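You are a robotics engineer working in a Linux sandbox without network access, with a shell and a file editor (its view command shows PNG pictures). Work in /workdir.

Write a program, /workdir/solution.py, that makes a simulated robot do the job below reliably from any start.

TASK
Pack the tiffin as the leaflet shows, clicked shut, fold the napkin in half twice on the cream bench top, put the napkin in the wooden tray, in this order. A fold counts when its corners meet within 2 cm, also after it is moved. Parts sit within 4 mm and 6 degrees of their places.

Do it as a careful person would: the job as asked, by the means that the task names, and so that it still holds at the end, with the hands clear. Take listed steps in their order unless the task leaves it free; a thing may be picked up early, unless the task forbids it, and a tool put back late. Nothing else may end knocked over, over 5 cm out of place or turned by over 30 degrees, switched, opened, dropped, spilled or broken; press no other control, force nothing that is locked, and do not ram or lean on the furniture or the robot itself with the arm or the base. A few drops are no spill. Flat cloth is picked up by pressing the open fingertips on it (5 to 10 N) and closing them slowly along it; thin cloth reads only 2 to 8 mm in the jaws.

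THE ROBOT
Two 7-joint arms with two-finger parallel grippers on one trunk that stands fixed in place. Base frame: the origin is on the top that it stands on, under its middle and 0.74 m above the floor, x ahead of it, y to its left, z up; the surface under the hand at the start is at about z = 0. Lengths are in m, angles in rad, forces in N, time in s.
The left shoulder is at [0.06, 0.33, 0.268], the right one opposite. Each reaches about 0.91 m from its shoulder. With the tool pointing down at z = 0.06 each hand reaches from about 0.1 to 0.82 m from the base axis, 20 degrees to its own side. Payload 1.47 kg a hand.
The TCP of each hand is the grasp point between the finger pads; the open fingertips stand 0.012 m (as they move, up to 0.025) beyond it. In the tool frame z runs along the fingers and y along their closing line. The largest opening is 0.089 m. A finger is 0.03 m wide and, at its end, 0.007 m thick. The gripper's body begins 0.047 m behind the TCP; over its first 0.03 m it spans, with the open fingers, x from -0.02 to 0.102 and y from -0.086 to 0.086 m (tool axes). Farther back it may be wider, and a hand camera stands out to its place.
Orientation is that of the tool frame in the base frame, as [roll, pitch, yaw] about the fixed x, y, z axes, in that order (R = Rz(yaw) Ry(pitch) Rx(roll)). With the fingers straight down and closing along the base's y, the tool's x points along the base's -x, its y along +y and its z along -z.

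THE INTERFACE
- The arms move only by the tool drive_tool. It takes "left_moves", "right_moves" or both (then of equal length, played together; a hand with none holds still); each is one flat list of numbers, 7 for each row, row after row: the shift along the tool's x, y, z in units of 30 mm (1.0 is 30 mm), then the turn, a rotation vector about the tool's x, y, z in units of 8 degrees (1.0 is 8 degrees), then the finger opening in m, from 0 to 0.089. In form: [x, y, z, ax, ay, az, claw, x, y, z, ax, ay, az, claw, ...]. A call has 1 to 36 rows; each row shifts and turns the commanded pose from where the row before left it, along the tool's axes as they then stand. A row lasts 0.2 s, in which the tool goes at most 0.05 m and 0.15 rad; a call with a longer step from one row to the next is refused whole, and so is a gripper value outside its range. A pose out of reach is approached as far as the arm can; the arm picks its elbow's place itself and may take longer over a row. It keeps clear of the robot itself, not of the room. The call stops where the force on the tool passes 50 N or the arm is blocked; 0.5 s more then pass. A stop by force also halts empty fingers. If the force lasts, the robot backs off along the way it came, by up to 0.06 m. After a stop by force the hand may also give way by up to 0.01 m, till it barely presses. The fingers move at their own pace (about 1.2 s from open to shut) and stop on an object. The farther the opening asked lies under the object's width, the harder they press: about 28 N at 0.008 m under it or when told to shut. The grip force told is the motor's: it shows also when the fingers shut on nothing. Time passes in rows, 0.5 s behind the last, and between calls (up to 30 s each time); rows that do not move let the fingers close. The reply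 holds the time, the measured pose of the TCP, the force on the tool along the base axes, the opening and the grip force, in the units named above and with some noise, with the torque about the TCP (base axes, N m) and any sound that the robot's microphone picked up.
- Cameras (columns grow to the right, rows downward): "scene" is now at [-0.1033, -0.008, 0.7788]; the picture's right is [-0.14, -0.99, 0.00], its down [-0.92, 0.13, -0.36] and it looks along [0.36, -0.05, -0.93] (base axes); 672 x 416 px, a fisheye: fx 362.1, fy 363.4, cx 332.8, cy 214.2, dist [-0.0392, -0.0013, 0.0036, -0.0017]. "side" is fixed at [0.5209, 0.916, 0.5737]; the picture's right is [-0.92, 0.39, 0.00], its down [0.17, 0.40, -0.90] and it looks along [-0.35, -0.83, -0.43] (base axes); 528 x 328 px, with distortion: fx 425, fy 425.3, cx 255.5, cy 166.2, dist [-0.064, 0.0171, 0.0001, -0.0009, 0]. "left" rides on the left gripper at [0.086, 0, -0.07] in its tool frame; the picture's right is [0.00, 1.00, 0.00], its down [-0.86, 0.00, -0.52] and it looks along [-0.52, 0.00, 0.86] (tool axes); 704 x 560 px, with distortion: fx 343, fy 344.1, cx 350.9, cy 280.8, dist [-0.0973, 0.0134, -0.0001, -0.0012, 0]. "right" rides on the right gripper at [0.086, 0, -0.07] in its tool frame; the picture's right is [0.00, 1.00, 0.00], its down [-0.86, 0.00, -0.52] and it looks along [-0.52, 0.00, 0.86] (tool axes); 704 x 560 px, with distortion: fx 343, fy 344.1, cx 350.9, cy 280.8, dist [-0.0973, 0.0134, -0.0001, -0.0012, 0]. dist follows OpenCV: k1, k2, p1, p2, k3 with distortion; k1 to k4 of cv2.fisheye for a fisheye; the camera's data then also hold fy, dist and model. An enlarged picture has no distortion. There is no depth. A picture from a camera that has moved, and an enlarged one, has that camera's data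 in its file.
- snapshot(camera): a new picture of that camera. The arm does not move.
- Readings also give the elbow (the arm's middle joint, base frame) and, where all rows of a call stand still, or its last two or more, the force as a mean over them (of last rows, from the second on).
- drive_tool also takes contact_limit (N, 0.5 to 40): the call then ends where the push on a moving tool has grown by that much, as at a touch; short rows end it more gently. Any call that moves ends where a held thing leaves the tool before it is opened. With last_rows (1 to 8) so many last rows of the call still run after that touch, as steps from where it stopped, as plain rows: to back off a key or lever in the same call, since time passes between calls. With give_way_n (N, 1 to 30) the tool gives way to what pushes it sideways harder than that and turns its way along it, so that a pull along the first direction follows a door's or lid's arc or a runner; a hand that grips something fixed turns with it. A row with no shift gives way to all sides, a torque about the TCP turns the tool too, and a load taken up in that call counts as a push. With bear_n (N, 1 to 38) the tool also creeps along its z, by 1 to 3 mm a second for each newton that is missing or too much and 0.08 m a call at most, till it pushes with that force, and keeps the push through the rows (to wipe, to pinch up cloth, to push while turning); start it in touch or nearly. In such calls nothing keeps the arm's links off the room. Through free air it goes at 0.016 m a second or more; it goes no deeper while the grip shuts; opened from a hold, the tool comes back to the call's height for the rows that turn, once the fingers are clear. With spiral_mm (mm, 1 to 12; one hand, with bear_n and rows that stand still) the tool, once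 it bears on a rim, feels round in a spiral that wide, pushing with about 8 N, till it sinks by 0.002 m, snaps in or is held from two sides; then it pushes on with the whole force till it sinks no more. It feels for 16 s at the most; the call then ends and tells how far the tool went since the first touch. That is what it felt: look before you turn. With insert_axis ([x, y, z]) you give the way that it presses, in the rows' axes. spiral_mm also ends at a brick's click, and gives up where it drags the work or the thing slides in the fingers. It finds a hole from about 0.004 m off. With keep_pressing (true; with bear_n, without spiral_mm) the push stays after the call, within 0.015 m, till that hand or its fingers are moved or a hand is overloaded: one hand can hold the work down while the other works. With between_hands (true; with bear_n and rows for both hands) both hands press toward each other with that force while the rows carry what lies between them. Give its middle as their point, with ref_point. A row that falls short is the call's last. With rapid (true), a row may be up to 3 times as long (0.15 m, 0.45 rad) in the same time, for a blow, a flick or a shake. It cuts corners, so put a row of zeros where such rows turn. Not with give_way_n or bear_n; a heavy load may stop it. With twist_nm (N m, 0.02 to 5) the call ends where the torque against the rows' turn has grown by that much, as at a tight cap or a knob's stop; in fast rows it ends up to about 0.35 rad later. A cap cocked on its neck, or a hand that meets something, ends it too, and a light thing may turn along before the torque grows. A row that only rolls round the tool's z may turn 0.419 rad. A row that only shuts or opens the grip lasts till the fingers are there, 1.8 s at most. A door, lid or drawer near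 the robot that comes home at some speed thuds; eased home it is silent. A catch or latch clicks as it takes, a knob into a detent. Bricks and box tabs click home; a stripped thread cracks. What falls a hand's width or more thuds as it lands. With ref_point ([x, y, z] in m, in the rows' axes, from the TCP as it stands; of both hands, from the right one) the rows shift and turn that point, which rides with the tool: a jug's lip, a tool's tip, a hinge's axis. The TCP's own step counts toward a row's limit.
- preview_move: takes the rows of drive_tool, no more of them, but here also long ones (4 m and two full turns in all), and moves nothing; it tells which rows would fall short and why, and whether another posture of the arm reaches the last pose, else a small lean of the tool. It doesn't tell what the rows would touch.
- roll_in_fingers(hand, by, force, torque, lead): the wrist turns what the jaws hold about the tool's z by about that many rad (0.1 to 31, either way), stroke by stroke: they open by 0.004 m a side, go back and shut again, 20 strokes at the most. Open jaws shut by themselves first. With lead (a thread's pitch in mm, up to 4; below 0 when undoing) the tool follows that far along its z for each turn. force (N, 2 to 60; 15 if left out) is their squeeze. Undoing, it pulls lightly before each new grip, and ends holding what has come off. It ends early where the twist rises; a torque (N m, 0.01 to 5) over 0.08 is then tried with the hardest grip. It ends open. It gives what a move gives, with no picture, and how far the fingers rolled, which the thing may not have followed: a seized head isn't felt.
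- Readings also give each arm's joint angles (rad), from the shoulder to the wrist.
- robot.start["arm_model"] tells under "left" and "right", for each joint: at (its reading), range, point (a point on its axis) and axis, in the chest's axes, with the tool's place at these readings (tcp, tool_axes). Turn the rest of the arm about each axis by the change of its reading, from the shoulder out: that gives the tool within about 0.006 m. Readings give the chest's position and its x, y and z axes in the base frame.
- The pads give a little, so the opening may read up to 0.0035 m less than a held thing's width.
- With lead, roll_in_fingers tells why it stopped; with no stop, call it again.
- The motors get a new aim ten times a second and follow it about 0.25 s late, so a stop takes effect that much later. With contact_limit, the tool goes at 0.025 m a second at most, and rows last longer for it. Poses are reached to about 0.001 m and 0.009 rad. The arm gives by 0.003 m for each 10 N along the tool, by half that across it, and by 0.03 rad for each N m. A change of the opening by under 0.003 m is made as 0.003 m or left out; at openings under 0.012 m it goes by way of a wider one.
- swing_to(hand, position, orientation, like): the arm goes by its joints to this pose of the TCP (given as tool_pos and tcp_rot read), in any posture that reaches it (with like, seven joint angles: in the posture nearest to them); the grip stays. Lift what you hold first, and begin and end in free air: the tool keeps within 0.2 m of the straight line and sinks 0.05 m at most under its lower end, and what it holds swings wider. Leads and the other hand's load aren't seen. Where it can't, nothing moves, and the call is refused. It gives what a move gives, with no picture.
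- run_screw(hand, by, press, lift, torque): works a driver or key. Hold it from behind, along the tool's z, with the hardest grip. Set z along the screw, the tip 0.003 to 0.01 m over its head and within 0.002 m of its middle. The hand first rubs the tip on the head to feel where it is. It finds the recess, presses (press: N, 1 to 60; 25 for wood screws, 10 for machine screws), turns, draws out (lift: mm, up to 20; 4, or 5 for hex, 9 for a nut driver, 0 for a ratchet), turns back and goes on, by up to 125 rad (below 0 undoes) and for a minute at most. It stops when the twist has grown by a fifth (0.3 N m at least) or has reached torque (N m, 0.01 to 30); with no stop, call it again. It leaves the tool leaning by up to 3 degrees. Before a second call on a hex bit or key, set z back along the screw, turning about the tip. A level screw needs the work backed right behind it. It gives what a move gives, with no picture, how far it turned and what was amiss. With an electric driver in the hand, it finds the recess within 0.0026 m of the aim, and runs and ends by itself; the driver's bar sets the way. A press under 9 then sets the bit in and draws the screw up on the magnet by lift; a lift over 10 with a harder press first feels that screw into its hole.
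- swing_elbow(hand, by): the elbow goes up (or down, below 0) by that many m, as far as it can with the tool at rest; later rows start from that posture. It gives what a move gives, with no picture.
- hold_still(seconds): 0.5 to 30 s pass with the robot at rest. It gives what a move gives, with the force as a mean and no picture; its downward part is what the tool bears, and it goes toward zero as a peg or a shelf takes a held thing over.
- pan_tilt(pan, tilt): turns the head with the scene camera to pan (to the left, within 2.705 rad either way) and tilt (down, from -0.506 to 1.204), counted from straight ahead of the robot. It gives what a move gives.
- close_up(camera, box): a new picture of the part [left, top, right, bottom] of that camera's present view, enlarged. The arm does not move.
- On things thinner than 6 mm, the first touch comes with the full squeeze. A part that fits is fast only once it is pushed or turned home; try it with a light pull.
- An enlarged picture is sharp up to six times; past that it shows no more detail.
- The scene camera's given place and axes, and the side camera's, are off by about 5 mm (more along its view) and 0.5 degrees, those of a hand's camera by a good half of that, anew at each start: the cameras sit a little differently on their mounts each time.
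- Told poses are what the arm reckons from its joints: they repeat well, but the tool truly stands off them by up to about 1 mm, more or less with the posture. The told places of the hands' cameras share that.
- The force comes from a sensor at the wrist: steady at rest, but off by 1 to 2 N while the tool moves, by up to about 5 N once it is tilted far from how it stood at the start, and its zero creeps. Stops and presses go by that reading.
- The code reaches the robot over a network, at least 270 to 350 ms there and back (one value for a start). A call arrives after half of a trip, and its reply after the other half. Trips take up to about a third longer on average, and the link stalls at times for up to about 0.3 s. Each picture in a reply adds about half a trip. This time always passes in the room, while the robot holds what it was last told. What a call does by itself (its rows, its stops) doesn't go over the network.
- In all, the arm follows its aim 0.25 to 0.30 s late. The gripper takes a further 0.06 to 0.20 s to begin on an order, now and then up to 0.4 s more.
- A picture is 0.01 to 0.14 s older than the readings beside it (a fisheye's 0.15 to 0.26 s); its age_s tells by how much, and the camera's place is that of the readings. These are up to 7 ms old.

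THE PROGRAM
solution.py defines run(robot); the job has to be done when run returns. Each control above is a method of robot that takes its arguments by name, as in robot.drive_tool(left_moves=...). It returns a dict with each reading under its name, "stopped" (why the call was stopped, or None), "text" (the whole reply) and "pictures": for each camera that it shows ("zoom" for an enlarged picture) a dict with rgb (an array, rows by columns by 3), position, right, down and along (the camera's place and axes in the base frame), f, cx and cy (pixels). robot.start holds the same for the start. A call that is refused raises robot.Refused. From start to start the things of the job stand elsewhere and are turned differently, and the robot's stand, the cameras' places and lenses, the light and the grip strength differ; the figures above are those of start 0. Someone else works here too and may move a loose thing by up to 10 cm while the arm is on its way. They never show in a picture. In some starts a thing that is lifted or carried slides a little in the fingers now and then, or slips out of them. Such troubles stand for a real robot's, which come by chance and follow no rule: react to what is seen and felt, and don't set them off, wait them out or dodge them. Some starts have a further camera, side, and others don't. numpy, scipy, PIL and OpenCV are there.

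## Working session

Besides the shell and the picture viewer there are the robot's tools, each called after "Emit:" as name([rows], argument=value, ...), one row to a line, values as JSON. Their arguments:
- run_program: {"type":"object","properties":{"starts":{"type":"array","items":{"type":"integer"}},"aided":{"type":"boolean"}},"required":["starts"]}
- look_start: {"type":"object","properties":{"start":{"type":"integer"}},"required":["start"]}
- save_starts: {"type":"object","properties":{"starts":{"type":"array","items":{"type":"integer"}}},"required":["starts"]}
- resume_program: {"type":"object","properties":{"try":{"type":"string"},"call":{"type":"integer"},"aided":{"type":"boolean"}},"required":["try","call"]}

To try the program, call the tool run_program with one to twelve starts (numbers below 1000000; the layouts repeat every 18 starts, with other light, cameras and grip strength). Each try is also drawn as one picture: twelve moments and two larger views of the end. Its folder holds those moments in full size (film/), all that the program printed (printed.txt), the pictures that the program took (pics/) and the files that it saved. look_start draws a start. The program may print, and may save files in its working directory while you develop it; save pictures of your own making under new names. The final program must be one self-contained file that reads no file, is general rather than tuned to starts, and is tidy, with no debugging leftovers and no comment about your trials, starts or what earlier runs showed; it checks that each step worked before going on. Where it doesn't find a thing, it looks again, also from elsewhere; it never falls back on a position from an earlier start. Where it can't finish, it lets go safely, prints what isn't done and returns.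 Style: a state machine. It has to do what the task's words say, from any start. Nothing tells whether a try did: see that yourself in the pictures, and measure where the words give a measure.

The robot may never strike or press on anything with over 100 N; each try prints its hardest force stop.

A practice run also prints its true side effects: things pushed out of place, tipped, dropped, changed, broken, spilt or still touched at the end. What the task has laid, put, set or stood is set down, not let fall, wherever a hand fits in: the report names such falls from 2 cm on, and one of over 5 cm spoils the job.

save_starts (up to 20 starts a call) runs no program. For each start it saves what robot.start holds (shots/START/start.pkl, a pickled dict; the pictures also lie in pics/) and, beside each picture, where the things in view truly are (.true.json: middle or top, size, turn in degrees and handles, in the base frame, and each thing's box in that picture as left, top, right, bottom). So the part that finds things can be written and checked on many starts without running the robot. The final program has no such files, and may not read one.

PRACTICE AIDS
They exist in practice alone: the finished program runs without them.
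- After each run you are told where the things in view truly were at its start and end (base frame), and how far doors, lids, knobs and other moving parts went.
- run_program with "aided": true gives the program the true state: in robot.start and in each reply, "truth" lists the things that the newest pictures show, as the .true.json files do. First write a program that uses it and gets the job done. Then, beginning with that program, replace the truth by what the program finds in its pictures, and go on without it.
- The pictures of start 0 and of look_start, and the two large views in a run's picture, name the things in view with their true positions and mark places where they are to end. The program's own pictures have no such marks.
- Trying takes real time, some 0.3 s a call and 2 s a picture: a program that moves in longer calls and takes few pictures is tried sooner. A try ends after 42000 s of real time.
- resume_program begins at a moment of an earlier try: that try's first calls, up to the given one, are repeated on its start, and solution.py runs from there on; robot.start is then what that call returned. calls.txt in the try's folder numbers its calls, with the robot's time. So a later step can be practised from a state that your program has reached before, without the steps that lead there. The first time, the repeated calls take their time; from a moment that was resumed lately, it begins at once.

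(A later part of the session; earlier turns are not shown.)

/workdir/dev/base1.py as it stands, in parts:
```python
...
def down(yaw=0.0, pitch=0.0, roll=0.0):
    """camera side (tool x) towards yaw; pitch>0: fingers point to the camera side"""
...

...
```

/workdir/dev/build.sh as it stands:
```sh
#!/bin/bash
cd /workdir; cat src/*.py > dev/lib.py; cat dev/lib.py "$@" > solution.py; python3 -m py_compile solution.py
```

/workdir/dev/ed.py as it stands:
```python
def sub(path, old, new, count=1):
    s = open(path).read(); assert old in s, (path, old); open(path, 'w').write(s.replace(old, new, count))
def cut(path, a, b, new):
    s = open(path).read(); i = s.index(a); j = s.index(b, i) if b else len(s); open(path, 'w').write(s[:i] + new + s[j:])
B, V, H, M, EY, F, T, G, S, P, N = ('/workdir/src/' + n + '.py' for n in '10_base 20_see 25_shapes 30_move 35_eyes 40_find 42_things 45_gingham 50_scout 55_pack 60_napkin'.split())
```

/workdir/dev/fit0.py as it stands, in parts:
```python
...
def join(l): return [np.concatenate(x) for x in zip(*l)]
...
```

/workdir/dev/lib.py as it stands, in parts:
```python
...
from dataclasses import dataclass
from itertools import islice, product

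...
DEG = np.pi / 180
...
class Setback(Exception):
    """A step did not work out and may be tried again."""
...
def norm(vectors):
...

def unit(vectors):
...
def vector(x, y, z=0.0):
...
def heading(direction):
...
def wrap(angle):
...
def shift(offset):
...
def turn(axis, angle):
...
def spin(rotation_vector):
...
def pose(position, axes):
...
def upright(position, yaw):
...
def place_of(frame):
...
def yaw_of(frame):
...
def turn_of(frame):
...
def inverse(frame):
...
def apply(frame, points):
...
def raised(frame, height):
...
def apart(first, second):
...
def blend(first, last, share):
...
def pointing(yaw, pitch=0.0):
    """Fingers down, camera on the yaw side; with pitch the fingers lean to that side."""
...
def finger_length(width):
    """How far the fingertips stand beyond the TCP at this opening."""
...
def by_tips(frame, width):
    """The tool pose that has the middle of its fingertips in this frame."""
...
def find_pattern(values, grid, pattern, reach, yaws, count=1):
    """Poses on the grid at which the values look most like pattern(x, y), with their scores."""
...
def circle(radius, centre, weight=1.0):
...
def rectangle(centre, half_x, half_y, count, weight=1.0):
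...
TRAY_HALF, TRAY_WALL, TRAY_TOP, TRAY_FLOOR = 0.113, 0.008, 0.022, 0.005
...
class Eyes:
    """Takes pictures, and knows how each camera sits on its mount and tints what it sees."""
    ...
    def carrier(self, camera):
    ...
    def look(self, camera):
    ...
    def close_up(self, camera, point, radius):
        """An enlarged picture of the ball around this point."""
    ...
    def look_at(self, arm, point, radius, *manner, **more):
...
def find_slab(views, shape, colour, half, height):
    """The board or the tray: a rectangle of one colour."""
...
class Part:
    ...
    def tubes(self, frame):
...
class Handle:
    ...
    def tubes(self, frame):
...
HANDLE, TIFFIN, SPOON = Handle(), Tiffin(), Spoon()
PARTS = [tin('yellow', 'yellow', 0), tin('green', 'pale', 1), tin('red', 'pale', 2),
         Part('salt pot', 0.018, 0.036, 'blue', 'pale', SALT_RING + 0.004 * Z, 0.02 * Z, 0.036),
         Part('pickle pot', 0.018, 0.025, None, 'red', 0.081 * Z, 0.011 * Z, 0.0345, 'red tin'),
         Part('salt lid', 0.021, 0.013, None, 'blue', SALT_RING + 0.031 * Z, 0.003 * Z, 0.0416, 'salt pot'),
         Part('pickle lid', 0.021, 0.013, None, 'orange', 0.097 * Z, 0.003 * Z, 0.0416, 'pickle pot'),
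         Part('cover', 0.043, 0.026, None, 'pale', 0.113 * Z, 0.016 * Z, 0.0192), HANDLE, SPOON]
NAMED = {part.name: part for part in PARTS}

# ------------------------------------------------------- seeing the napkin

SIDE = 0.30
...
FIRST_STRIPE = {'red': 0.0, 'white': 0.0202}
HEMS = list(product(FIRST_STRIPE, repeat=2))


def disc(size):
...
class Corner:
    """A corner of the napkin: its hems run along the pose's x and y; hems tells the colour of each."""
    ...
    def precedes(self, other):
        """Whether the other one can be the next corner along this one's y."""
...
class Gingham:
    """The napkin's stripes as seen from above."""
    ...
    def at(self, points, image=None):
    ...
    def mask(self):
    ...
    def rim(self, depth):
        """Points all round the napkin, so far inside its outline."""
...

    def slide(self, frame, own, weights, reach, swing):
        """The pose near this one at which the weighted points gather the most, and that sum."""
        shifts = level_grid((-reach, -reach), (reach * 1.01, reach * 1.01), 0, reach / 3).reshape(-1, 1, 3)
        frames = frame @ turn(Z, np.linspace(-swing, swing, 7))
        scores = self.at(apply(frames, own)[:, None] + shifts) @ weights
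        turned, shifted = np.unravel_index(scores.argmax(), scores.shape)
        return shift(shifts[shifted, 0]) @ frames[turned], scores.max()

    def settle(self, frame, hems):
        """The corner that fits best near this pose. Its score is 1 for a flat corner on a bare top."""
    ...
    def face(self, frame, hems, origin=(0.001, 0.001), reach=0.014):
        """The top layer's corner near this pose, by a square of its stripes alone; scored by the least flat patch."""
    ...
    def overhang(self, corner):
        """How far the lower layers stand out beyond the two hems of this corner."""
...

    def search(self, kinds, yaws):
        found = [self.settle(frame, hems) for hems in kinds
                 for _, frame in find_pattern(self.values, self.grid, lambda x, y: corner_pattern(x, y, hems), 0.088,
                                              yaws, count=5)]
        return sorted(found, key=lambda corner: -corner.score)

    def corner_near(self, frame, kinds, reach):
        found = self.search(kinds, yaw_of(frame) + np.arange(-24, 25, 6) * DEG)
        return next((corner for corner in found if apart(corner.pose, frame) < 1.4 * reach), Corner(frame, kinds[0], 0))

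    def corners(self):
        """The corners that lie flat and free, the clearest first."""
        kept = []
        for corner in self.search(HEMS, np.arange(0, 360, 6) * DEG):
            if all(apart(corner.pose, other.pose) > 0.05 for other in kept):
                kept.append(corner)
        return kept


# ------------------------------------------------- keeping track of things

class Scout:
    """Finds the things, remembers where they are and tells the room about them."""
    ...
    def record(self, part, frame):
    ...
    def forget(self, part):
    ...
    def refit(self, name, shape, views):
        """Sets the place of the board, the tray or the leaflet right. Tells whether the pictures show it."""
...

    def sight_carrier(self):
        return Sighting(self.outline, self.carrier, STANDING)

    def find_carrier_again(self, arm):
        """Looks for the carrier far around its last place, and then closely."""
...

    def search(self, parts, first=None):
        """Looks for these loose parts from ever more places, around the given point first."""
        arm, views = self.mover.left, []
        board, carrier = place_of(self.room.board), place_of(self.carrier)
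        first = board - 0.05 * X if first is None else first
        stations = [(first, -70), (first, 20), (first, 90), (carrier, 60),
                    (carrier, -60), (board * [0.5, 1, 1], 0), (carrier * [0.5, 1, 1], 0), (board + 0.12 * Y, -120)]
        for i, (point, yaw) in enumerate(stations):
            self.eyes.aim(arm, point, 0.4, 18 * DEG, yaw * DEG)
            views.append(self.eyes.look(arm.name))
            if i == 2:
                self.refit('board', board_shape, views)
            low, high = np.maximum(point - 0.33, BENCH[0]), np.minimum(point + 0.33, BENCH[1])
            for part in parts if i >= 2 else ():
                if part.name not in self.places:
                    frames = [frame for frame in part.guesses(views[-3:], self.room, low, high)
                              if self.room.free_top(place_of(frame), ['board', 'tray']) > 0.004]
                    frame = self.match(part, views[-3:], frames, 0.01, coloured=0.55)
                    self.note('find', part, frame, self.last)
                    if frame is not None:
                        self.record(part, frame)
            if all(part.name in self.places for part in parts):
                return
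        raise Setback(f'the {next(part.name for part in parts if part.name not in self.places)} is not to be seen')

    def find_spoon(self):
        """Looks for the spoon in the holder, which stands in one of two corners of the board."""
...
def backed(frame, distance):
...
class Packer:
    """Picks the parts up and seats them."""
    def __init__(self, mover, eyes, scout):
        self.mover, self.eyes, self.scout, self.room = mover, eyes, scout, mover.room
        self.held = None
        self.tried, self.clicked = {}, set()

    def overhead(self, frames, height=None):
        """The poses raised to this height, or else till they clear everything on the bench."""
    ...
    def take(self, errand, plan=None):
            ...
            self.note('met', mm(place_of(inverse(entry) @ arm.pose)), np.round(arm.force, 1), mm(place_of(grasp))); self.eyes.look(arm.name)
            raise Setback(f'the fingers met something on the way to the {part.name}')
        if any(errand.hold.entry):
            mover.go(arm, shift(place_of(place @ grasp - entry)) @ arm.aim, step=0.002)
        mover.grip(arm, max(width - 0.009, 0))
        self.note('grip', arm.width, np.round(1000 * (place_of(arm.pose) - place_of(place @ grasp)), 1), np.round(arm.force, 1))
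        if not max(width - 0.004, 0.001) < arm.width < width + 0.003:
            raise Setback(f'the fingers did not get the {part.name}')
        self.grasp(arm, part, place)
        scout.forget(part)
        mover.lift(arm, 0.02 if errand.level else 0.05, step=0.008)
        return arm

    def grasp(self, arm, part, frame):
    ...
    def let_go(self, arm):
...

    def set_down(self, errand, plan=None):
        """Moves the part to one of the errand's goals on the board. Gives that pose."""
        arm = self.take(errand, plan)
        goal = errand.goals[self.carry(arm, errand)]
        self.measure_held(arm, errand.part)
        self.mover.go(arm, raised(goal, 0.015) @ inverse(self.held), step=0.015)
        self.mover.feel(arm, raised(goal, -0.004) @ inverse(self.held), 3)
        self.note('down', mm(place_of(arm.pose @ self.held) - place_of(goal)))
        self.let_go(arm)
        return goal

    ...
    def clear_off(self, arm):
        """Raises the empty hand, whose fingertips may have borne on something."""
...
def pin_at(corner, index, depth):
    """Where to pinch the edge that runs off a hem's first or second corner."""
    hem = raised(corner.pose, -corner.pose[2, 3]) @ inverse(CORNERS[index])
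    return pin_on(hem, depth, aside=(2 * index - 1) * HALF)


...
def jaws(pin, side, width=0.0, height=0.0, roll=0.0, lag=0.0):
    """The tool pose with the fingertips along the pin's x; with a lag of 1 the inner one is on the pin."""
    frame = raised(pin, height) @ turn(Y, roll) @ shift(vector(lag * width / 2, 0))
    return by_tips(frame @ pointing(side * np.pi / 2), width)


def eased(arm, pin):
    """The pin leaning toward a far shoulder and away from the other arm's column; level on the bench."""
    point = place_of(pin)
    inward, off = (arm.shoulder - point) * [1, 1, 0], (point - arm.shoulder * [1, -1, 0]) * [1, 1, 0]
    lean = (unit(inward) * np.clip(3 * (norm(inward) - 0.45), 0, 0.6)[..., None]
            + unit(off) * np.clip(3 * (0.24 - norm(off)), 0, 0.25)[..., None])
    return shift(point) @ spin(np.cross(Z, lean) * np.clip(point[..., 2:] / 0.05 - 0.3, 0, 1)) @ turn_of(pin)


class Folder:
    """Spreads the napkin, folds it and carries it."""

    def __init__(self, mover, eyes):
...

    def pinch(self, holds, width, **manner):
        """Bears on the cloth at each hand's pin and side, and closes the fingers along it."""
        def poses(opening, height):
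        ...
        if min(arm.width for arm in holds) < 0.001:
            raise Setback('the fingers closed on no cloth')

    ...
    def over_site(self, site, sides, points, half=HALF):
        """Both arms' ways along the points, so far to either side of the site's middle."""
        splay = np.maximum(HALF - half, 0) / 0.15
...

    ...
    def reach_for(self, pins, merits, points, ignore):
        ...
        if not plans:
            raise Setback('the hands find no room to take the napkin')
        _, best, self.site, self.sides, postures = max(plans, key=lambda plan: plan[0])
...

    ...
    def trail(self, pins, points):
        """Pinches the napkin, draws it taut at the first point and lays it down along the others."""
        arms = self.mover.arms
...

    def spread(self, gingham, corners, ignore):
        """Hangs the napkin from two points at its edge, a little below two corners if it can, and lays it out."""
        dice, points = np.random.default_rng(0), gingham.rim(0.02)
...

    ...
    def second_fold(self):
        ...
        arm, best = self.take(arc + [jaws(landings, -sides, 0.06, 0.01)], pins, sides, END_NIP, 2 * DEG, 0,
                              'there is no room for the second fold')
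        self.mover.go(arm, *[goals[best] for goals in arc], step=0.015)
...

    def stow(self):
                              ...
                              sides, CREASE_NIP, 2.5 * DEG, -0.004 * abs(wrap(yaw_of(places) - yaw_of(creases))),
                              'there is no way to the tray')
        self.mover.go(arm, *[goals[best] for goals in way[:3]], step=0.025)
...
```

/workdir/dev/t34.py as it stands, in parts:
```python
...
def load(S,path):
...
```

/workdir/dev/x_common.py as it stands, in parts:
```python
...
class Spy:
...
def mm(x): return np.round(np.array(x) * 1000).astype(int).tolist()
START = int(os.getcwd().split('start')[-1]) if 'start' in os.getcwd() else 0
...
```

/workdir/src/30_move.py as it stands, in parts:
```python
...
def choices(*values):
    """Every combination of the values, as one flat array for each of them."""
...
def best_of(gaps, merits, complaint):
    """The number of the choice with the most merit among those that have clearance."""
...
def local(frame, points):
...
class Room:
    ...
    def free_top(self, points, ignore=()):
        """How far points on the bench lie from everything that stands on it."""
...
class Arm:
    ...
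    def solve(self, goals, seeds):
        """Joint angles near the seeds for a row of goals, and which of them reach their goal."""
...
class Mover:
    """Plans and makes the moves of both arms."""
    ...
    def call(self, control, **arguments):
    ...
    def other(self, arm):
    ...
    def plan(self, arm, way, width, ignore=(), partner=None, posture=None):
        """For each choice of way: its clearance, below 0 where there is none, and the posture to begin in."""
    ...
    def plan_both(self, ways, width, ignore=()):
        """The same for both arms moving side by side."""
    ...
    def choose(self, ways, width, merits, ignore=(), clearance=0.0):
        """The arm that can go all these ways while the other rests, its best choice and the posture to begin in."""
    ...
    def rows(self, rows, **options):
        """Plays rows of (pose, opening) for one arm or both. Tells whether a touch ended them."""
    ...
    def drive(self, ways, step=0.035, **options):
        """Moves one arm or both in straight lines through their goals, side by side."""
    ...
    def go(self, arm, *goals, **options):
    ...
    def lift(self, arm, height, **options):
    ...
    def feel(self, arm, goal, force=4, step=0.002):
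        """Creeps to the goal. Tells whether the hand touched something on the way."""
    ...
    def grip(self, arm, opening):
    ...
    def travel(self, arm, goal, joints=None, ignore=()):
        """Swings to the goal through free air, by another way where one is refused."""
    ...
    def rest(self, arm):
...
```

```bash
cd /workdir; cp src/60_napkin.py dev/old_60b.py; cat > src/60_napkin.py <<'E'


# ------------------------------------------------------ folding the napkin
# Both hands lift the cloth by a line across it and trail it down onto the bench: near a hem to spread
# it, and in the middle to fold it. A hem's frame lies in its middle, with x across the cloth. A pin is
# the place between the fingertips, with x out toward the hem. Ways are rows of (across, height, roll).

CORNERS = upright((0, -SIDE / 2), 0), upright((0, SIDE / 2), -np.pi / 2)
MIDLINE = upright((SIDE / 4, 0), -np.pi / 2)    # of the napkin folded once, from its hem
SIDES = (-1, -1), (1, 1), (1, -1)    # where the hands' cameras may be
HALF, NIP, SPREAD_DEPTH = 0.128, 0.032, 0.048
STRIP_HALF, STRIP_NIP = 0.054, 0.062
CREASE_PIN, CREASE_NIP = upright((SIDE / 4 - 0.028, 0), 0), 0.046
HANG = -0.06, 0.3
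SPREAD = [HANG, (-0.06, 0.26), (0.215, 0.05)]
FIRST_FOLD = [(0.02, 0.2), (-0.02, 0.15), (0.125, 0.03), (0.148, 0.008)]
SECOND_FOLD = np.array([(-0.165, 0.2, 0), (-0.165, 0.145, 0), (-0.125, 0.128, -0.06), (-0.075, 0.1, -0.15),
                        (-0.025, 0.06, -0.25), (0.01, 0.04, -0.3), (0.055, 0.03, -0.3)])


def pin_on(hem, across, height=0.0, roll=0.0, aside=0.0):
    return hem @ upright(vector(across, aside, height), np.pi) @ turn(Y, roll)


def hem_at(corner, index):
    """The hem that has this as its first or second corner."""
    return raised(corner.pose, -corner.pose[2, 3]) @ inverse(CORNERS[index])


def pin_at(corner, index, depth):
    """Where to pinch the edge that runs off a hem's first or second corner."""
    return pin_on(hem_at(corner, index), depth, aside=(2 * index - 1) * HALF)


def jaws(pin, side, width=0.0, height=0.0, roll=0.0, lag=0.0):
    """The tool pose with the fingertips along the pin's x; with a lag of 1 the inner one is on the pin."""
    frame = raised(pin, height) @ turn(Y, roll) @ shift(vector(lag * width / 2, 0))
    return by_tips(frame @ pointing(side * np.pi / 2), width)


def eased(arm, pin):
    """The pin leaning toward a far shoulder and away from the other arm's column; level on the bench."""
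    point = place_of(pin)
    inward, off = (arm.shoulder - point) * [1, 1, 0], (point - arm.shoulder * [1, -1, 0]) * [1, 1, 0]
    lean = (unit(inward) * np.clip(3 * (norm(inward) - 0.45), 0, 0.6)[..., None]
            + unit(off) * np.clip(3 * (0.24 - norm(off)), 0, 0.25)[..., None])
    return shift(point) @ spin(np.cross(Z, lean) * np.clip(point[..., 2:] / 0.05 - 0.3, 0, 1)) @ turn_of(pin)


def over_strip(line, points, splays, width=0.0):
    """Both arms' ways along the points, close together and leaning apart, with their cameras outward."""
    return [[jaws(pin_on(line, *point, aside=end * STRIP_HALF) @ turn(X, end * splay), -end, width) for point in points]
            for end, splay in zip((-1, 1), splays)]


def chained(*ways):
    return [sum(some, []) for some in zip(*ways)]


class Folder:
    """Spreads the napkin, folds it and carries it."""

    def __init__(self, mover, eyes):
        self.mover, self.eyes, self.room = mover, eyes, mover.room
        self.middle = self.site = self.sides = self.half = None
        self.hem = self.tops = self.sense = self.quarter = None

    # Looking

    def look_down(self, point, radius, distance, height=0.002):
        arm = self.mover.left if point[1] > 0.08 else self.mover.right
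        return Gingham(self.eyes.look_at(arm, point * [1, 1, 0], radius, distance), point, radius, height)

    def inspect(self):
        """Looks for the napkin till it lies in the middle of a picture. Gives that."""
        stations = [blend(self.room.tray, self.room.board, share)[:3, 3] for share in (0.35, 0.7, 0, 1)]
        for _ in range(7):
            if self.middle is None and stations:
                self.middle = stations.pop(0)
            if self.middle is not None:
                gingham, old = self.look_down(self.middle, 0.27, 0.42), self.middle
                cloth = gingham.cloth()
                self.middle = cloth.mean(0) if len(cloth) > 3000 else None
                if self.middle is not None and norm(self.middle - old) < 0.07:
                    return gingham
        raise Setback('the napkin is not to be seen')

    def sight(self, arm, corner, origin):
        """The corner once more, by the stripes of a square that the hand's camera has below it."""
        middle = apply(corner.pose, (*np.add(origin, 0.03), 0))
        seen = Gingham(self.eyes.close_up(arm.name, middle, 0.06), middle, 0.08).face(corner.pose, corner.hems, origin)
        self.note('sight', round(float(seen.score), 2), mm(apply(inverse(corner.pose) @ seen.pose, (*origin, 0))[:2] - origin))
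        if seen.score < 0.2:
            raise Setback('the napkin no longer lies as it did')
        return seen

    def flat_pair(self, gingham):
        """The two corners of a hem, if the napkin lies flat from there to beyond its middle."""
        for pair in product(gingham.corners(), repeat=2):
            span = place_of(pair[1].pose - pair[0].pose)
            if pair[0].precedes(pair[1]) and abs(norm(span) - SIDE + 0.01) < 0.025:
                scores = [gingham.face(corner.pose, corner.hems, origin).score for corner, origin in zip(pair, MIDWAY)]
                self.note('pair', mm(norm(span)), round(heading(span) / DEG), np.round([c.score for c in pair] + scores, 2))
                if min(scores) > 0.2:
                    return pair
        return None

    def check_strip(self):
        """Sees that the halves lie on each other, and at which end the lower one stands out."""
        gingham = self.look_down(apply(self.hem, SIDE / 4 * X), 0.2, 0.32, 0.003)
        box, size = gingham.box(self.hem)
        self.tops = [gingham.face(box @ shift(-SIDE / 4 * X) @ frame, top.hems) for frame, top in zip(CORNERS, self.tops)]
        first, second = (place_of(top.pose) * [1, 1, 0] for top in self.tops)
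        self.hem = upright((first + second) / 2, heading(second - first) - np.pi / 2)
        across, along = np.array([gingham.overhang(self.tops[0]), gingham.overhang(self.tops[1])[::-1]]).T
        width = size[0] - max(across.max(), 0)
        self.note('strip', mm(size), mm(norm(second - first)), 'across', mm(across), 'along', mm(along), np.round([top.score for top in self.tops], 2))
        if (min(top.score for top in self.tops) < 0.2 or abs(norm(second - first) - SIDE) > 0.012
                or max(*across, *along) > 0.016 or abs(width - SIDE / 2) > 0.012):
            raise Setback('the corners of the first fold do not meet')
        self.sense = 1 if along[0] > along[1] else -1

    def check_quarter(self, height):
        """Sees that all four corners lie together. Gives the points that the napkin covers."""
        gingham = self.look_down(place_of(self.quarter), 0.15, 0.28, height + 0.004)
        box, size = gingham.box(self.quarter)
        index = int(self.sense > 0)
        corner = inverse(MIDLINE @ upright(-self.sense * SIDE / 4 * X, np.pi * (self.sense < 0))) @ CORNERS[index]
        top = gingham.face(box @ corner, self.tops[index].hems)
        beyond = gingham.overhang(top)[::2 * index - 1]
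        self.quarter = upright(place_of(box) * [1, 1, 0], yaw_of(box)) @ shift((size[0] - SIDE / 2) / 2 * X)
        self.note('quarter', mm(size), 'beyond', mm(beyond), 'top', mm(size - np.maximum(beyond, 0)), round(float(top.score), 2))
        if top.score < 0.2 or beyond.max() > 0.016 or abs(size - np.maximum(beyond, 0) - SIDE / 2).max() > 0.014:
            raise Setback('the corners of the second fold do not meet')
        return gingham.cloth()

    # Planning

    def over_site(self, site, sides, points, half=HALF):
        """Both arms' ways along the points, so far to either side of the site's middle."""
        splay = np.maximum(HALF - half, 0) / 0.15
        return [[jaws(eased(arm, pin_on(site, *point, aside=end * half) @ turn(X, end * splay)), side)
                 for point in points] for arm, end, side in zip(self.mover.arms, (-1, 1), sides)]

    def over_pins(self, pins, sides, heights):
        return [[jaws(eased(arm, raised(pin, height)), side, NIP) for height in heights]
                for arm, pin, side in zip(self.mover.arms, pins, sides)]

    def roomy_sites(self, outline, yaws, count):
        """Places on the bench at which this outline has room, and how much."""
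        x, y, yaw = choices(np.arange(0.14, 0.48, 0.015), self.room.tray[1, 3] + np.arange(0.1, 0.7, 0.015), yaws)
        sites = np.random.default_rng(0).permutation(upright(vector(x, y), yaw))
        sites = sites[self.room.free_top(apply(sites, outline.mean(0))) > 0.075]
        room = np.minimum(self.room.free_top(apply(sites, outline)).min(1), 0.02)
        best = np.argsort(-room, kind='stable')[:count]
        return sites[best], room[best]

    def best_site(self, sides, points):
        """Where to lay the napkin along these points so that the next fold can follow, and the merit of that."""
        outline = np.vstack([rectangle(0.08 * X, half, SIDE / 2, 12)[:, :3] for half in (0.09, 0.03)])
        sites, room = self.roomy_sites(outline, np.arange(-160, -30, 10) * DEG, 700)
        after = [(SIDE / 2, 0.008), (SIDE / 2, 0.1), HANG]
        gaps = self.mover.plan_both(self.over_site(sites, sides, [HANG, *points, *after]), NIP)[0]
        if points is FIRST_FOLD:
            next_pinch = over_strip(sites @ MIDLINE, [(0, 0.2), (0, 0)], (0.2, 0.2), STRIP_NIP)
            gaps = np.minimum(gaps, self.mover.plan_both(next_pinch, STRIP_NIP)[0]) * (room > 0)
        merits = np.where(gaps > 0, np.minimum(gaps, 0.02) + room + 0.02 - 0.005 * abs(yaw_of(sites) + np.pi / 2), -1)
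        return sites[merits.argmax()], merits.max()

    def reach_for(self, pins, merits, points, ignore=()):
        """Brings both hands over the best of these pairs of pins. Gives its number, or None if none will do."""
        mover, plans = self.mover, []
        for sides in SIDES:
            site, merit = self.best_site(sides, points)
            gaps = mover.plan_both(self.over_pins(pins, sides, [0]), NIP + 0.006, ignore)[0]
            some = np.argsort(np.where(gaps > 0, -merits - np.minimum(gaps, 0.02), np.inf))[:300]
            ways = chained(self.over_site(site, sides, [HANG]), self.over_pins(pins[:, some], sides, (0.2, 0, 0.2)),
                           self.over_site(site, sides, points[:1], np.minimum(apart(*pins[:, some]) / 2, HALF)),
                           self.over_site(site, sides, points))
            gaps, postures = mover.plan_both(ways, NIP, ignore)
            plans += [(merit + merits[i] + 3 * min(gap, 0.012), i, site, sides, posture)
                      for i, gap, posture in zip(some, gaps, postures) if gap > 0.002 and merit > 0]
        if not plans:
            return None
        _, best, self.site, self.sides, postures = max(plans, key=lambda plan: plan[0])
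        self.note('site', mm(self.site[:2, 3]), round(yaw_of(self.site) / DEG), self.sides)
        self.take_up(self.over_site(self.site, self.sides, [HANG]), postures, NIP)
        self.both(self.over_pins(pins[:, best], self.sides, [0.2, 0.12]))
        return best

    # Moving

    def take_up(self, ways, postures, width):
        """Brings both arms to where their ways begin."""
        mover = self.mover
        mover.rest(mover.left)
        mover.rows({arm: [(arm.aim, width)] * 2 for arm in mover.arms})
        for i in (1, 0):
            mover.travel(mover.arms[i], ways[i][0], postures[i])

    def follow(self, ways, **options):
        """Goes along the ways, also after cloth has slid out of the fingers: the rest of it is still laid down."""
        for _ in range(4):
            with suppress(Slipped):
                return self.mover.drive(ways, **options)
            self.note('slid', [arm.width for arm in ways])
            arm, way = next(iter(ways.items()))
            nearest = min(apart(np.array(way), arm.pose).argmin() + 1, len(way) - 1)
            ways = {arm: way[nearest:] for arm, way in ways.items()}
        raise Setback('the napkin keeps slipping')

    def both(self, ways, **options):
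        return self.follow(dict(zip(self.mover.arms, ways)), **options)

    def pinch(self, holds, width, roll=0.0, lag=0.0):
        """Bears on the cloth at each hand's pin and side, and closes the fingers along it."""
        def closing(arm):
            start = min(arm.width, width)
            widths = [start, start, *np.linspace(start, min(start, 0.012), int(width / 0.004)), 0, 0, 0]
            return [(shift(lag * (some - start) / 2 * holds[arm][0][:3, 0]) @ arm.aim, some) for some in widths]

        mover = self.mover
        mover.drive({arm: [jaws(*hold, width, height, roll, lag) for height in (0.03, 0.007)]
                     for arm, hold in holds.items()}, step=0.018)
        mover.rows({arm: [(arm.aim, width)] * 8 for arm in holds}, bear_n=8, keep_pressing=True)
        for _ in range(3):
            with suppress(Slipped):
                mover.rows({arm: closing(arm) for arm in holds}, bear_n=8)
                break
            self.note('left', [arm.width for arm in holds])
        self.follow({arm: [jaws(*hold, 0, 0.008)] * 3 for arm, hold in holds.items()})
        self.note('w', [arm.width for arm in holds])
        if min(arm.width for arm in holds) < 0.001:
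            raise Setback('the fingers closed on no cloth')

    def move_along(self, points, **options):
        return self.both(self.over_site(self.site, self.sides, points, self.half), **options)

    def trail(self, pins, points):
        """Pinches the napkin, draws it taut at the first point and lays it down along the others."""
        arms = self.mover.arms
        self.pinch(dict(zip(arms, zip(pins, self.sides))), NIP)
        self.both(self.over_pins(pins, self.sides, [0.2]), step=0.03)
        self.half = min(apart(*pins) / 2, HALF - 0.005)
        self.move_along(points[:1], step=0.03)
        self.half = HALF + 0.015
        taut = self.move_along(points[:1], step=0.001, contact_limit=2.5)
        span = norm(np.subtract(*(apply(arm.pose, finger_length(0) * Z) for arm in arms)))
        self.half = min(span / 2 - 0.002, HALF + 0.003)
        self.note('hang', taut, round(span / 2, 4))
        self.move_along(points, step=0.015)
        across, height = points[-1]
        ways = self.over_site(self.site, self.sides, [(across + 0.012, height)], self.half)
        self.mover.rows({arm: [(arm.aim, 0.012), *[(way[0], NIP)] * 4] for arm, way in zip(arms, ways)})
        self.move_along([(across + 0.012, 0.1), HANG])
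        self.middle = apply(self.site, across / 2 * X)

    def let_down(self):
        """Lowers the hands that still hold cloth, and opens them."""
        holding = [arm for arm in self.mover.arms if arm.opening == 0 and not len(arm.load)]
        for height in (0.03, 0.06, 0.12, 0.2):
            ways = {arm: [raised(arm.aim, min(height - arm.aim[2, 3] + finger_length(0), 0))] for arm in holding}
            if ways and all(self.mover.plan(arm, [arm.aim, *way], 0, posture=arm.joints)[0][0] > 0 for arm, way in ways.items()):
                self.follow(ways, step=0.02)
                break
        for arm in holding:
            self.mover.grip(arm, NIP)

    # The steps

    def spread(self, gingham):
        """Hangs the napkin from two points at its edge, a little below two corners if it can, and lays it out."""
        dice, points, corners = np.random.default_rng(len(gingham.cloth())), gingham.rim(0.02), gingham.corners()
        points = points[self.room.free_top(points, ['tray']) > 0.02]
        if not len(points):
            raise Setback('no edge of the napkin lies free')
        ends = dice.choice(points, (2, 150000))
        across = ends[1] - ends[0]
        keep = (norm(across) > 0.11) & (norm(across) < 0.32) & (abs(wrap(heading(across) + 0.5)) < 2)
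        ends, across = ends[:, keep], across[keep]
        twists, leans = dice.uniform([[[-0.7]], [[-0.15]]], [[[0.7]], [[0.45]]], (2, 2, len(across)))
        pins = upright(ends, heading(across) + np.pi / 2 + twists) @ turn(X, leans * [[-1], [1]])
        deep = gingham.at(apply(pins, (SPREAD_DEPTH - 0.012) * X), gingham.mask().astype(np.float32))
        merits = np.minimum(norm(across), 0.25) + (0.02 * deep - 0.01 * twists ** 2 - 0.06 * leans ** 2).sum(0)
        for i, some in enumerate(pins):
            ideals = [pin_at(corner, i, SPREAD_DEPTH) for corner in corners]
            misses = [np.hypot(2 * apart(some, ideal), 0.1 * wrap(yaw_of(some) - yaw_of(ideal))) for ideal in ideals]
            merits -= np.min([np.full_like(merits, 0.2), *misses], axis=0)
        keep = np.argsort(-merits)[:2500]
        best = self.reach_for(pins[:, keep], merits[keep], SPREAD) if len(keep) else None
        if best is None:
            raise Setback('the hands find no room to take the napkin')
        self.trail(pins[:, keep[best]], SPREAD)

    def first_fold(self, pair):
        """Lifts the napkin by the middles of two edges and lays it down. Tells whether the hands had room for it."""
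        *leans, inset = choices((0, 0.2, 0.4), (0, 0.2, 0.4), (0, 0.012))
        manners = [shift(vector(0, end * inset)) @ turn(X, end * lean) for end, lean in zip((-1, 1), leans)]
        pins = np.array([pin_at(corner, i, SIDE / 2) @ manners[i] for i, corner in enumerate(pair)])
        best = self.reach_for(pins, -0.03 * sum(leans) - 0.5 * inset, FIRST_FOLD)
        if best is None:
            return False
        self.tops = [self.sight(*some) for some in zip(self.mover.arms, pair, MIDWAY)]
        self.trail([pin_at(corner, i, SIDE / 2) @ manners[i][best] for i, corner in enumerate(self.tops)], FIRST_FOLD)
        self.hem = self.site
        return True

    def second_fold(self):
        """Lifts both layers by their middle. They are laid down toward the end where the lower one stands out,
        since the half that comes to lie underneath ends a little shorter."""
        arms, line, points = self.mover.arms, self.hem @ MIDLINE, SECOND_FOLD * [self.sense, 1, self.sense]
        outline = np.vstack([rectangle(-self.sense * 0.05 * X, 0.125, 0.085, 12), circle(0.11, 0 * Z)])[:, :3]
        sites, room = self.roomy_sites(outline, yaw_of(line) + np.arange(-60, 61, 15) * DEG, 400)
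        which, *splays = choices(np.arange(len(sites)), (0.15, 0.3), (0.15, 0.3))
        ways = chained(over_strip(line, [(0, 0.2), (0, 0), (0, 0.2)], splays, STRIP_NIP),
                       over_strip(sites[which], [*points, points[-1] + [0, 0.1, 0]], splays))
        gaps, postures = self.mover.plan_both(ways, STRIP_NIP)
        facing = sites @ turn(Z, np.pi * (self.sense < 0))
        astray = abs(wrap(yaw_of(facing) - heading(place_of(self.room.tray - sites))))
        merits = room - 0.003 * astray - 0.003 * abs(wrap(yaw_of(sites) - yaw_of(line))) - 0.02 * apart(sites, line)
        best = best_of(gaps * (room[which] > 0), merits[which] + np.minimum(gaps, 0.015) - 0.01 * sum(splays),
                       'there is no room for the second fold')
        site, splays = sites[which[best]], [some[best] for some in splays]
        self.note('site', self.sense, mm(site[:2, 3]), round(yaw_of(site) / DEG), splays, mm(gaps[best]), mm(room[which[best]]))
        self.take_up(over_strip(line, [(0, 0.2)], splays, STRIP_NIP), postures[best], STRIP_NIP)
        self.both(over_strip(line, [(0, 0.1)], splays, STRIP_NIP))
        top = Corner(self.hem @ CORNERS[0], self.tops[0].hems, 1)
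        holds = {}
        for arm, end, splay, across in zip(arms, (-1, 1), splays, (0.003, 0.088)):
            seen = hem_at(self.sight(arm, top, (across, SIDE / 2 - 0.0275)), 0) @ MIDLINE
            holds[arm] = pin_on(seen, 0, aside=end * STRIP_HALF) @ turn(X, end * splay), -end
        self.pinch(holds, STRIP_NIP)
        self.both(over_strip(line, [(0, 0.2)], splays), step=0.02)
        self.both(over_strip(site, points, splays), step=0.015)
        self.note('laid', [arm.width for arm in arms])
        self.mover.rows({arm: [(arm.aim, width) for width in (0.012, 0.016, 0.016, 0.016)] for arm in arms})
        self.both([[backed(arm.aim, 0.035)] for arm in arms], step=0.008)
        self.both([[raised(arm.aim, 0.08)] for arm in arms])
        self.quarter = facing[which[best]]
        self.middle = place_of(site)

    def stow(self):
        """Sweeps the thick crease into the fingers, turns the napkin where it lies and trails it into the tray."""
        mover, start = self.mover, self.quarter
        yaws, sides = choices(np.arange(4) * np.pi / 2, (1, -1))
        goals = self.room.tray @ turn(Z, yaws)
        turned = upright(place_of(start), yaw_of(goals))
        astray = abs(wrap(yaw_of(goals) - heading(place_of(goals - start))))
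        stages = [(blend(start, turned, share), 0.008) for share in (0.25, 0.5, 0.75, 1)]
        stages += [(blend(turned, goals, share), height) for share, height in ((0.15, 0.04), (0.35, 0.05), (0.8, 0.05), (1, 0.014))]
        way = [jaws(start @ CREASE_PIN, sides, CREASE_NIP, height, lag=1) for height in (0.1, 0)]
        way += [jaws(frame @ CREASE_PIN, sides, 0, height) for frame, height in stages]
        choice = mover.choose([way], 0.03, np.where(astray < 0.9, -0.1 * astray, -9))
        if not choice:
            raise Setback('there is no way to the tray')
        arm, best, posture = choice
        self.note('stow', arm.name, round(astray[best] / DEG), sides[best])
        mover.rest(mover.other(arm))
        mover.grip(arm, CREASE_NIP)
        mover.travel(arm, way[0][best], posture)
        self.pinch({arm: (start @ CREASE_PIN, sides[best])}, CREASE_NIP, 2 * DEG, 1)
        self.middle, self.quarter = place_of(goals[best]), goals[best]
        self.follow({arm: [some[best] for some in way[2:]]}, step=0.012)
        mover.rows({arm: [(jaws(self.quarter @ CREASE_PIN @ shift(onward * X), sides[best], width, 0.014, lag=1), width)
                          for width, onward in ((0.012, 0), (0.02, 0), (0.025, 0), (0.025, 0), (0.025, 0.008), (0.025, 0.016))]})
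        mover.lift(arm, 0.1)
E
PYTHONPATH=dev python3 - <<'E'
from ed import *
cut(G,"    def corner_near","",'''    def corners(self):
        """The corners that lie flat and free, the clearest first."""
        found = [self.settle(frame, hems) for hems in HEMS
                 for _, frame in find_pattern(self.values, self.grid, partial(corner_pattern, hems=hems), 0.088,
                                              np.arange(0, 360, 6) * DEG, count=5)]
        kept = []
        for corner in sorted(found, key=lambda corner: -corner.score):
            if corner.score > 0.65 and all(apart(corner.pose, other.pose) > 0.05 for other in kept):
                kept.append(corner)
        return kept
''')
cut(G,"    def search(self","    def corners(self)","")
sub(G,"    def slide(self",'''    def box(self, frame):
        """The smallest rectangle around the napkin, turned about like this frame: its pose and its size."""
        cloth = self.cloth()
        if len(cloth) < 3000:
            raise Setback('the napkin is not to be seen')
        frames = frame @ turn(Z, np.arange(-30, 30.1, 0.5) * DEG)
        ends = np.quantile(apply(inverse(frames), cloth[::3])[..., :2], (0.002, 0.998), axis=1)
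        best = (ends[1] - ends[0]).prod(1).argmin()
        middle = apply(frames[best], vector(*ends[:, best].mean(0)))
        return upright((*middle[:2], cloth[0, 2]), yaw_of(frames[best])), ends[1, best] - ends[0, best]

    def slide(self''')
sub(G,"HEMS = list(product(FIRST_STRIPE, repeat=2))\n","HEMS = list(product(FIRST_STRIPE, repeat=2))\nMIDWAY = (0.115, 0.001), (0.001, 0.115)    # squares halfway along the edges that run off a hem's two corners\n")
sub(G,"# ------------------------------------------------------- seeing the napkin","\n# ------------------------------------------------------- seeing the napkin")
sub(B,"from itertools import","from functools import partial\nfrom itertools import")
sub(P,"""        self.held = None
        self.tried""","""        self.held = self.origin = None
        self.tried""")
sub(P,"""        self.grasp(arm, part, place)
        scout.forget(part)""","""        self.grasp(arm, part, place)
        self.origin = part, place, arm.joints
        scout.forget(part)""")
sub(P,"    def set_down(self",'''    def put_back(self, arm):
        """Sets the held part down where it was taken, or else on what lies below it."""
        part, place, posture = self.origin
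        goal = place @ inverse(self.held)
        with suppress(FellShort):
            self.mover.go(arm, self.overhead(arm.aim @ self.held) @ inverse(self.held), step=0.015)
        try:
            above = raised(goal, 0.06)
            self.mover.travel(arm, above, arm.solve(above[None], posture[None])[0][0])
            self.scout.record(part, place)
        finally:
            self.mover.feel(arm, raised(arm.aim, -(arm.aim @ self.held)[2, 3] - 0.005), 4, 0.005)

    def set_down(self''')
E
cat > src/70_job.py <<'E'


# ------------------------------------------------------- the state machine

class Job:
    """Each state is a method that is told how often it has failed, checks its work and gives the next state."""

    def __init__(self, robot):
        self.mover = Mover(robot)
        self.eyes = Eyes(self.mover)
        self.scout = Scout(self.mover, self.eyes)
        self.packer = Packer(self.mover, self.eyes, self.scout)
        self.folder = Folder(self.mover, self.eyes)
        self.waiting, self.spreads = list(PARTS), 0
        self.to_do = ['packing the tiffin', 'folding the napkin', 'putting the napkin in the tray']
        self.after_setback = {self.check_first_fold: self.first_fold, self.check_second_fold: self.first_fold,
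                              self.second_fold: self.check_first_fold, self.stow: self.check_second_fold,
                              self.check_tray: self.first_fold}

    def survey(self, failures):
        self.scout.survey(failures)
        self.scout.find_carrier_again(self.mover.left)
        return self.uncover

    def uncover(self, failures):
        """Lays the napkin out beside the carrier, on which it may lie."""
        gingham = self.folder.inspect()
        covered = self.scout.covered(gingham.cloth())
        self.note('covered', covered)
        if not covered and (self.spreads or failures > 1):
            return self.calibrate
        self.spread(gingham)
        return self.uncover

    def spread(self, gingham):
        self.spreads += 1
        if self.spreads > 14:
            raise Setback('the napkin does not come to lie flat')
        self.folder.spread(gingham)

    def calibrate(self, failures):
        self.scout.find_carrier_again(self.mover.left)
        for arm, first in zip(self.mover.arms, (-120, -150)):
            self.scout.calibrate(arm, first + 35 * failures + np.array([0, 120, 240]))
        return self.find_parts

    def find_parts(self, failures):
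        if SPOON.name not in self.scout.places:
            self.scout.find_spoon()
        self.scout.search(PARTS[-2::-1], turned=0.6 * failures)
        return self.pack

    def pack(self, failures):
        self.packer.pack(self.waiting[0])
        self.note('PACKED', self.waiting[0].name)
        self.waiting.pop(0)
        if self.waiting:
            return self.park if self.waiting == [SPOON] else self.pack
        self.to_do.pop(0)
        return self.first_fold

    def park(self, failures):
        """Moves the tiffin to the emptied board, which frees the bench top for the napkin."""
        if failures:
            self.scout.find_carrier_again(self.mover.left)
        self.packer.park()
        return self.pack

    def first_fold(self, failures):
        gingham = self.folder.inspect()
        pair = self.folder.flat_pair(gingham)
        if pair and failures < 2 and self.folder.first_fold(pair):
            return self.check_first_fold
        self.spread(gingham)
        return self.first_fold

    def check_first_fold(self, failures):
        self.folder.check_strip()
        return self.second_fold

    def second_fold(self, failures):
        if failures > 1:
            return self.first_fold
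        self.folder.second_fold()
        return self.check_second_fold

    def check_second_fold(self, failures):
        self.folder.check_quarter(0)
        return self.stow

    def stow(self, failures):
        self.scout.find_tray(self.mover.right)
        self.folder.stow()
        return self.check_tray

    def check_tray(self, failures):
        x, y, _ = local(self.mover.room.tray, self.folder.check_quarter(TRAY_FLOOR))
        self.note('in tray', mm(np.quantile(np.maximum(abs(x), abs(y)), 0.995)))
        if np.quantile(np.maximum(abs(x), abs(y)), 0.995) > TRAY_HALF - TRAY_WALL:
            raise Setback('the napkin does not lie inside the tray')
        self.to_do.clear()
        return None

    def recover(self, setback):
        """Sets down what the hands hold, opens them and draws them back."""
        with suppress(Setback):
            self.folder.let_down()
        for arm in self.mover.arms:
            with suppress(Setback):
                if len(arm.load) and not isinstance(setback, Slipped):
                    self.packer.put_back(arm)
            with suppress(Setback):
                if len(arm.load) or arm.pose[2, 3] < 0.2:
                    self.packer.let_go(arm)
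                    self.packer.clear_off(arm)

    def run(self, state):
        failures, setbacks = {}, 0
        while state:
            self.note('STATE', state.__name__)
            try:
                state, failures[state] = state(failures.get(state, 0)), 0
            except Setback as setback:
                print(f'{state.__name__}: {setback}')
                self.note('SETBACK', state.__name__, setback)
                self.recover(setback)
                failures[state], setbacks = failures.get(state, 0) + 1, setbacks + 1
                if failures[state] > 6 or setbacks > 40:
                    break
                state = self.after_setback.get(state, state)
        for arm in self.mover.arms:
            with suppress(Setback):
                self.mover.rest(arm)
        print('Not done: ' + ', '.join(self.to_do) if self.to_do else 'Done.')


def run(robot):
    job = Job(robot)
    job.run(job.survey)
E
PYTHONPATH=dev python3 - <<'E'
from ed import *
sub(S,"    def sight_carrier(self):",'''    def find_tray(self, arm):
        """Measures the tray anew, and looks for it all around if it has been moved."""
        view = self.eyes.look_at(arm, place_of(self.room.tray), 0.25, 0.4)
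        if not self.refit('tray', tray_shape, [view]):
            sighting, merit = find_slab([view], tray_shape, 'wood', (TRAY_HALF, TRAY_HALF), TRAY_TOP)
            if merit < 0.2:
                raise Setback('the tray is not to be seen')
            self.room.tray = sighting.pose

    def covered(self, cloth):
        """Whether cloth lies on the carrier."""
        return sum((norm(cloth[:, :2] - (x, y)) < radius).sum() for x, y, _, radius, *_ in self.room.tubes['carrier']) > 40

    def sight_carrier(self):''')
sub(S,"def search(self, parts, first=None):","def search(self, parts, first=None, turned=0.0):")
sub(S,"18 * DEG, yaw * DEG)\n            views.append","18 * DEG, yaw * DEG + turned)\n            views.append")
E
cat > dev/x_job.py <<'E'

import pickle, traceback
def hook(job, robot):
    m, e, k, p, f = job.mover, job.eyes, job.scout, job.packer, job.folder
    s = Spy(m, robot); log = open('log.txt', 'a')
    def true_carrier():
        t = s.t['tiffin carrier']; return upright([*t['centre'][:2], t['foot_top_z'][0]], t['yaw'] * DEG) @ shift([-0.011, 0.022, 0])
    def note(tag, *a):
        a = list(a)
        try:
            if tag in ('find', 'confirm', 'seat'):
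                part, frame = a[:2]; t = s.t[{'cover': 'steel cover', 'handle': 'carrying handle', 'spoon': 'tiffin spoon', 'carrier': 'carrying handle'}.get(part.name, part.name)]
                if frame is not None:
                    own = {'handle': 0.0185 * Z, 'carrier': 0.0185 * Z, 'spoon': (0.005, 0, 0.053)}.get(part.name) if part.name in ('handle', 'spoon', 'carrier') else part.height / 2 * Z
                    frame = mm(apply(frame, own) - t['centre'])
                a[:2] = part.name, frame
                if tag == 'seat': a += ['true', mm(apply(inverse(true_carrier()), t['centre']) - part.seat), t['tilt']]
            if tag == 'check': d = inverse(true_carrier()) @ a[0]; a[0] = (mm(place_of(d)[:2]), round(float(yaw_of(d) / DEG), 1))
            if tag in ('strip', 'quarter'):
                c = apply(inverse(f.hem if tag == 'strip' else f.quarter), np.array(s.t['napkin']['own_corners']))
                a += ['true', str(mm(c)).replace(' ', ''), *([mm(spread(c))] if tag == 'quarter' else [])]
        except KeyError: a = [x.name if hasattr(x, 'name') else mm(place_of(x)) if getattr(x, 'shape', 0) == (4, 4) else x for x in a]
        if tag == 'STATE':
            a += ['call', BASE[0] + s.n]
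            pickle.dump(dict(state=a[0], room=m.room.__dict__, mounts=e.mounts, whites=e.whites, carrier=k.carrier, places=k.places, seated=k.seated, tried=p.tried, clicked=p.clicked, waiting=[q.name for q in job.waiting], spreads=job.spreads, to_do=job.to_do, aims=[(q.aim, q.opening) for q in m.arms],
                             folder={n: ([(c.pose, c.hems, c.score) for c in v] if n == 'tops' and v else v) for n, v in f.__dict__.items() if n in ('middle', 'hem', 'tops', 'sense', 'quarter')}), open(f'st_{BASE[0] + s.n}.pkl', 'wb'))
        print(f'{getattr(s, "time", 0):.0f}', tag, *a, file=log, flush=True)
    k.note = p.note = m.note = f.note = job.note = note
    return s
BASE = [0]
def revive(job, path):
    m, e, k, p, f = job.mover, job.eyes, job.scout, job.packer, job.folder
    d = pickle.load(open(path, 'rb')); m.room.__dict__.update(d['room']); e.mounts, e.whites = d['mounts'], d['whites']; k.carrier, k.places, k.seated = d['carrier'], d['places'], d['seated']
    p.tried, p.clicked = d.get('tried', {}), d.get('clicked', set()); job.waiting = [NAMED[n] for n in d.get('waiting', [n.name for n in PARTS if n.name not in k.seated])]; job.spreads = d.get('spreads', 0)
    job.to_do = d.get('to_do', job.to_do); f.__dict__.update(d.get('folder', {}))
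    if f.tops: f.tops = [Corner(*c) for c in f.tops]
    for arm, (aim, opening) in zip(m.arms, d.get('aims', [])): arm.aim, arm.opening = aim, opening
    return d.get('state')
def mend_start(robot):
    st = dict(pickle.load(open(f'/workdir/shots/{START % 18}/start.pkl', 'rb'))); st.update({k: v for k, v in robot.start.items() if k not in ('pictures', 'truth')})
    st['truth'] = robot.start.get('truth', []); robot.start = st
RESUME = {}
def run(robot):
    try:
        if START in RESUME:
            assert robot.start['time_s'] > 1, 'resume driver on a fresh start'
            r, call, *more = RESUME[START]; mend_start(robot); job = Job(robot); BASE[0] = call; hook(job, robot)
            state = revive(job, f'/workdir/runs/{r:03d}_start{START}/' + (more[0] if more else f'st_{call}.pkl')); job.eyes.look('left'); job.eyes.look('right')
            job.run(getattr(job, more[1] if more[1:] else state))
        else: job = Job(robot); hook(job, robot); job.run(job.survey)
    except Exception: print(traceback.format_exc()[-700:])
E
cat > dev/job.sh <<'E'
#!/bin/bash
# job.sh ['START: (run, call[, pkl, state])', ...] [extra devfile]
cd /workdir; echo "RESUME = {$1}" > /tmp/e_job.py
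dev/build.sh dev/x_common.py dev/x_job.py $2 /tmp/e_job.py; python3 -c "import solution"
E
chmod +x dev/job.sh; dev/job.sh; tail -2 runs/090_start17/calls.txt; ls runs/090_start17/*.pkl runs/084_start1/*spoon* runs/084_start8/*spoon*; tail -qn1 runs/084_start[18]/calls.txt
```

```text
400 731.0 s close_up
401 731.5 s close_up
runs/084_start1/state_find_spoon.pkl
runs/084_start8/state_find_spoon.pkl
runs/084_start8/state_spoon.pkl
runs/090_start17/state_handle.pkl
runs/090_start17/state_park.pkl
runs/090_start17/state_spoon.pkl
418 790.0 s drive_tool
377 666.8 s close_up
```

```bash
cd /workdir; dev/job.sh "17: (90, 401, 'state_spoon.pkl', 'first_fold')"
```

```text
(no output)
```

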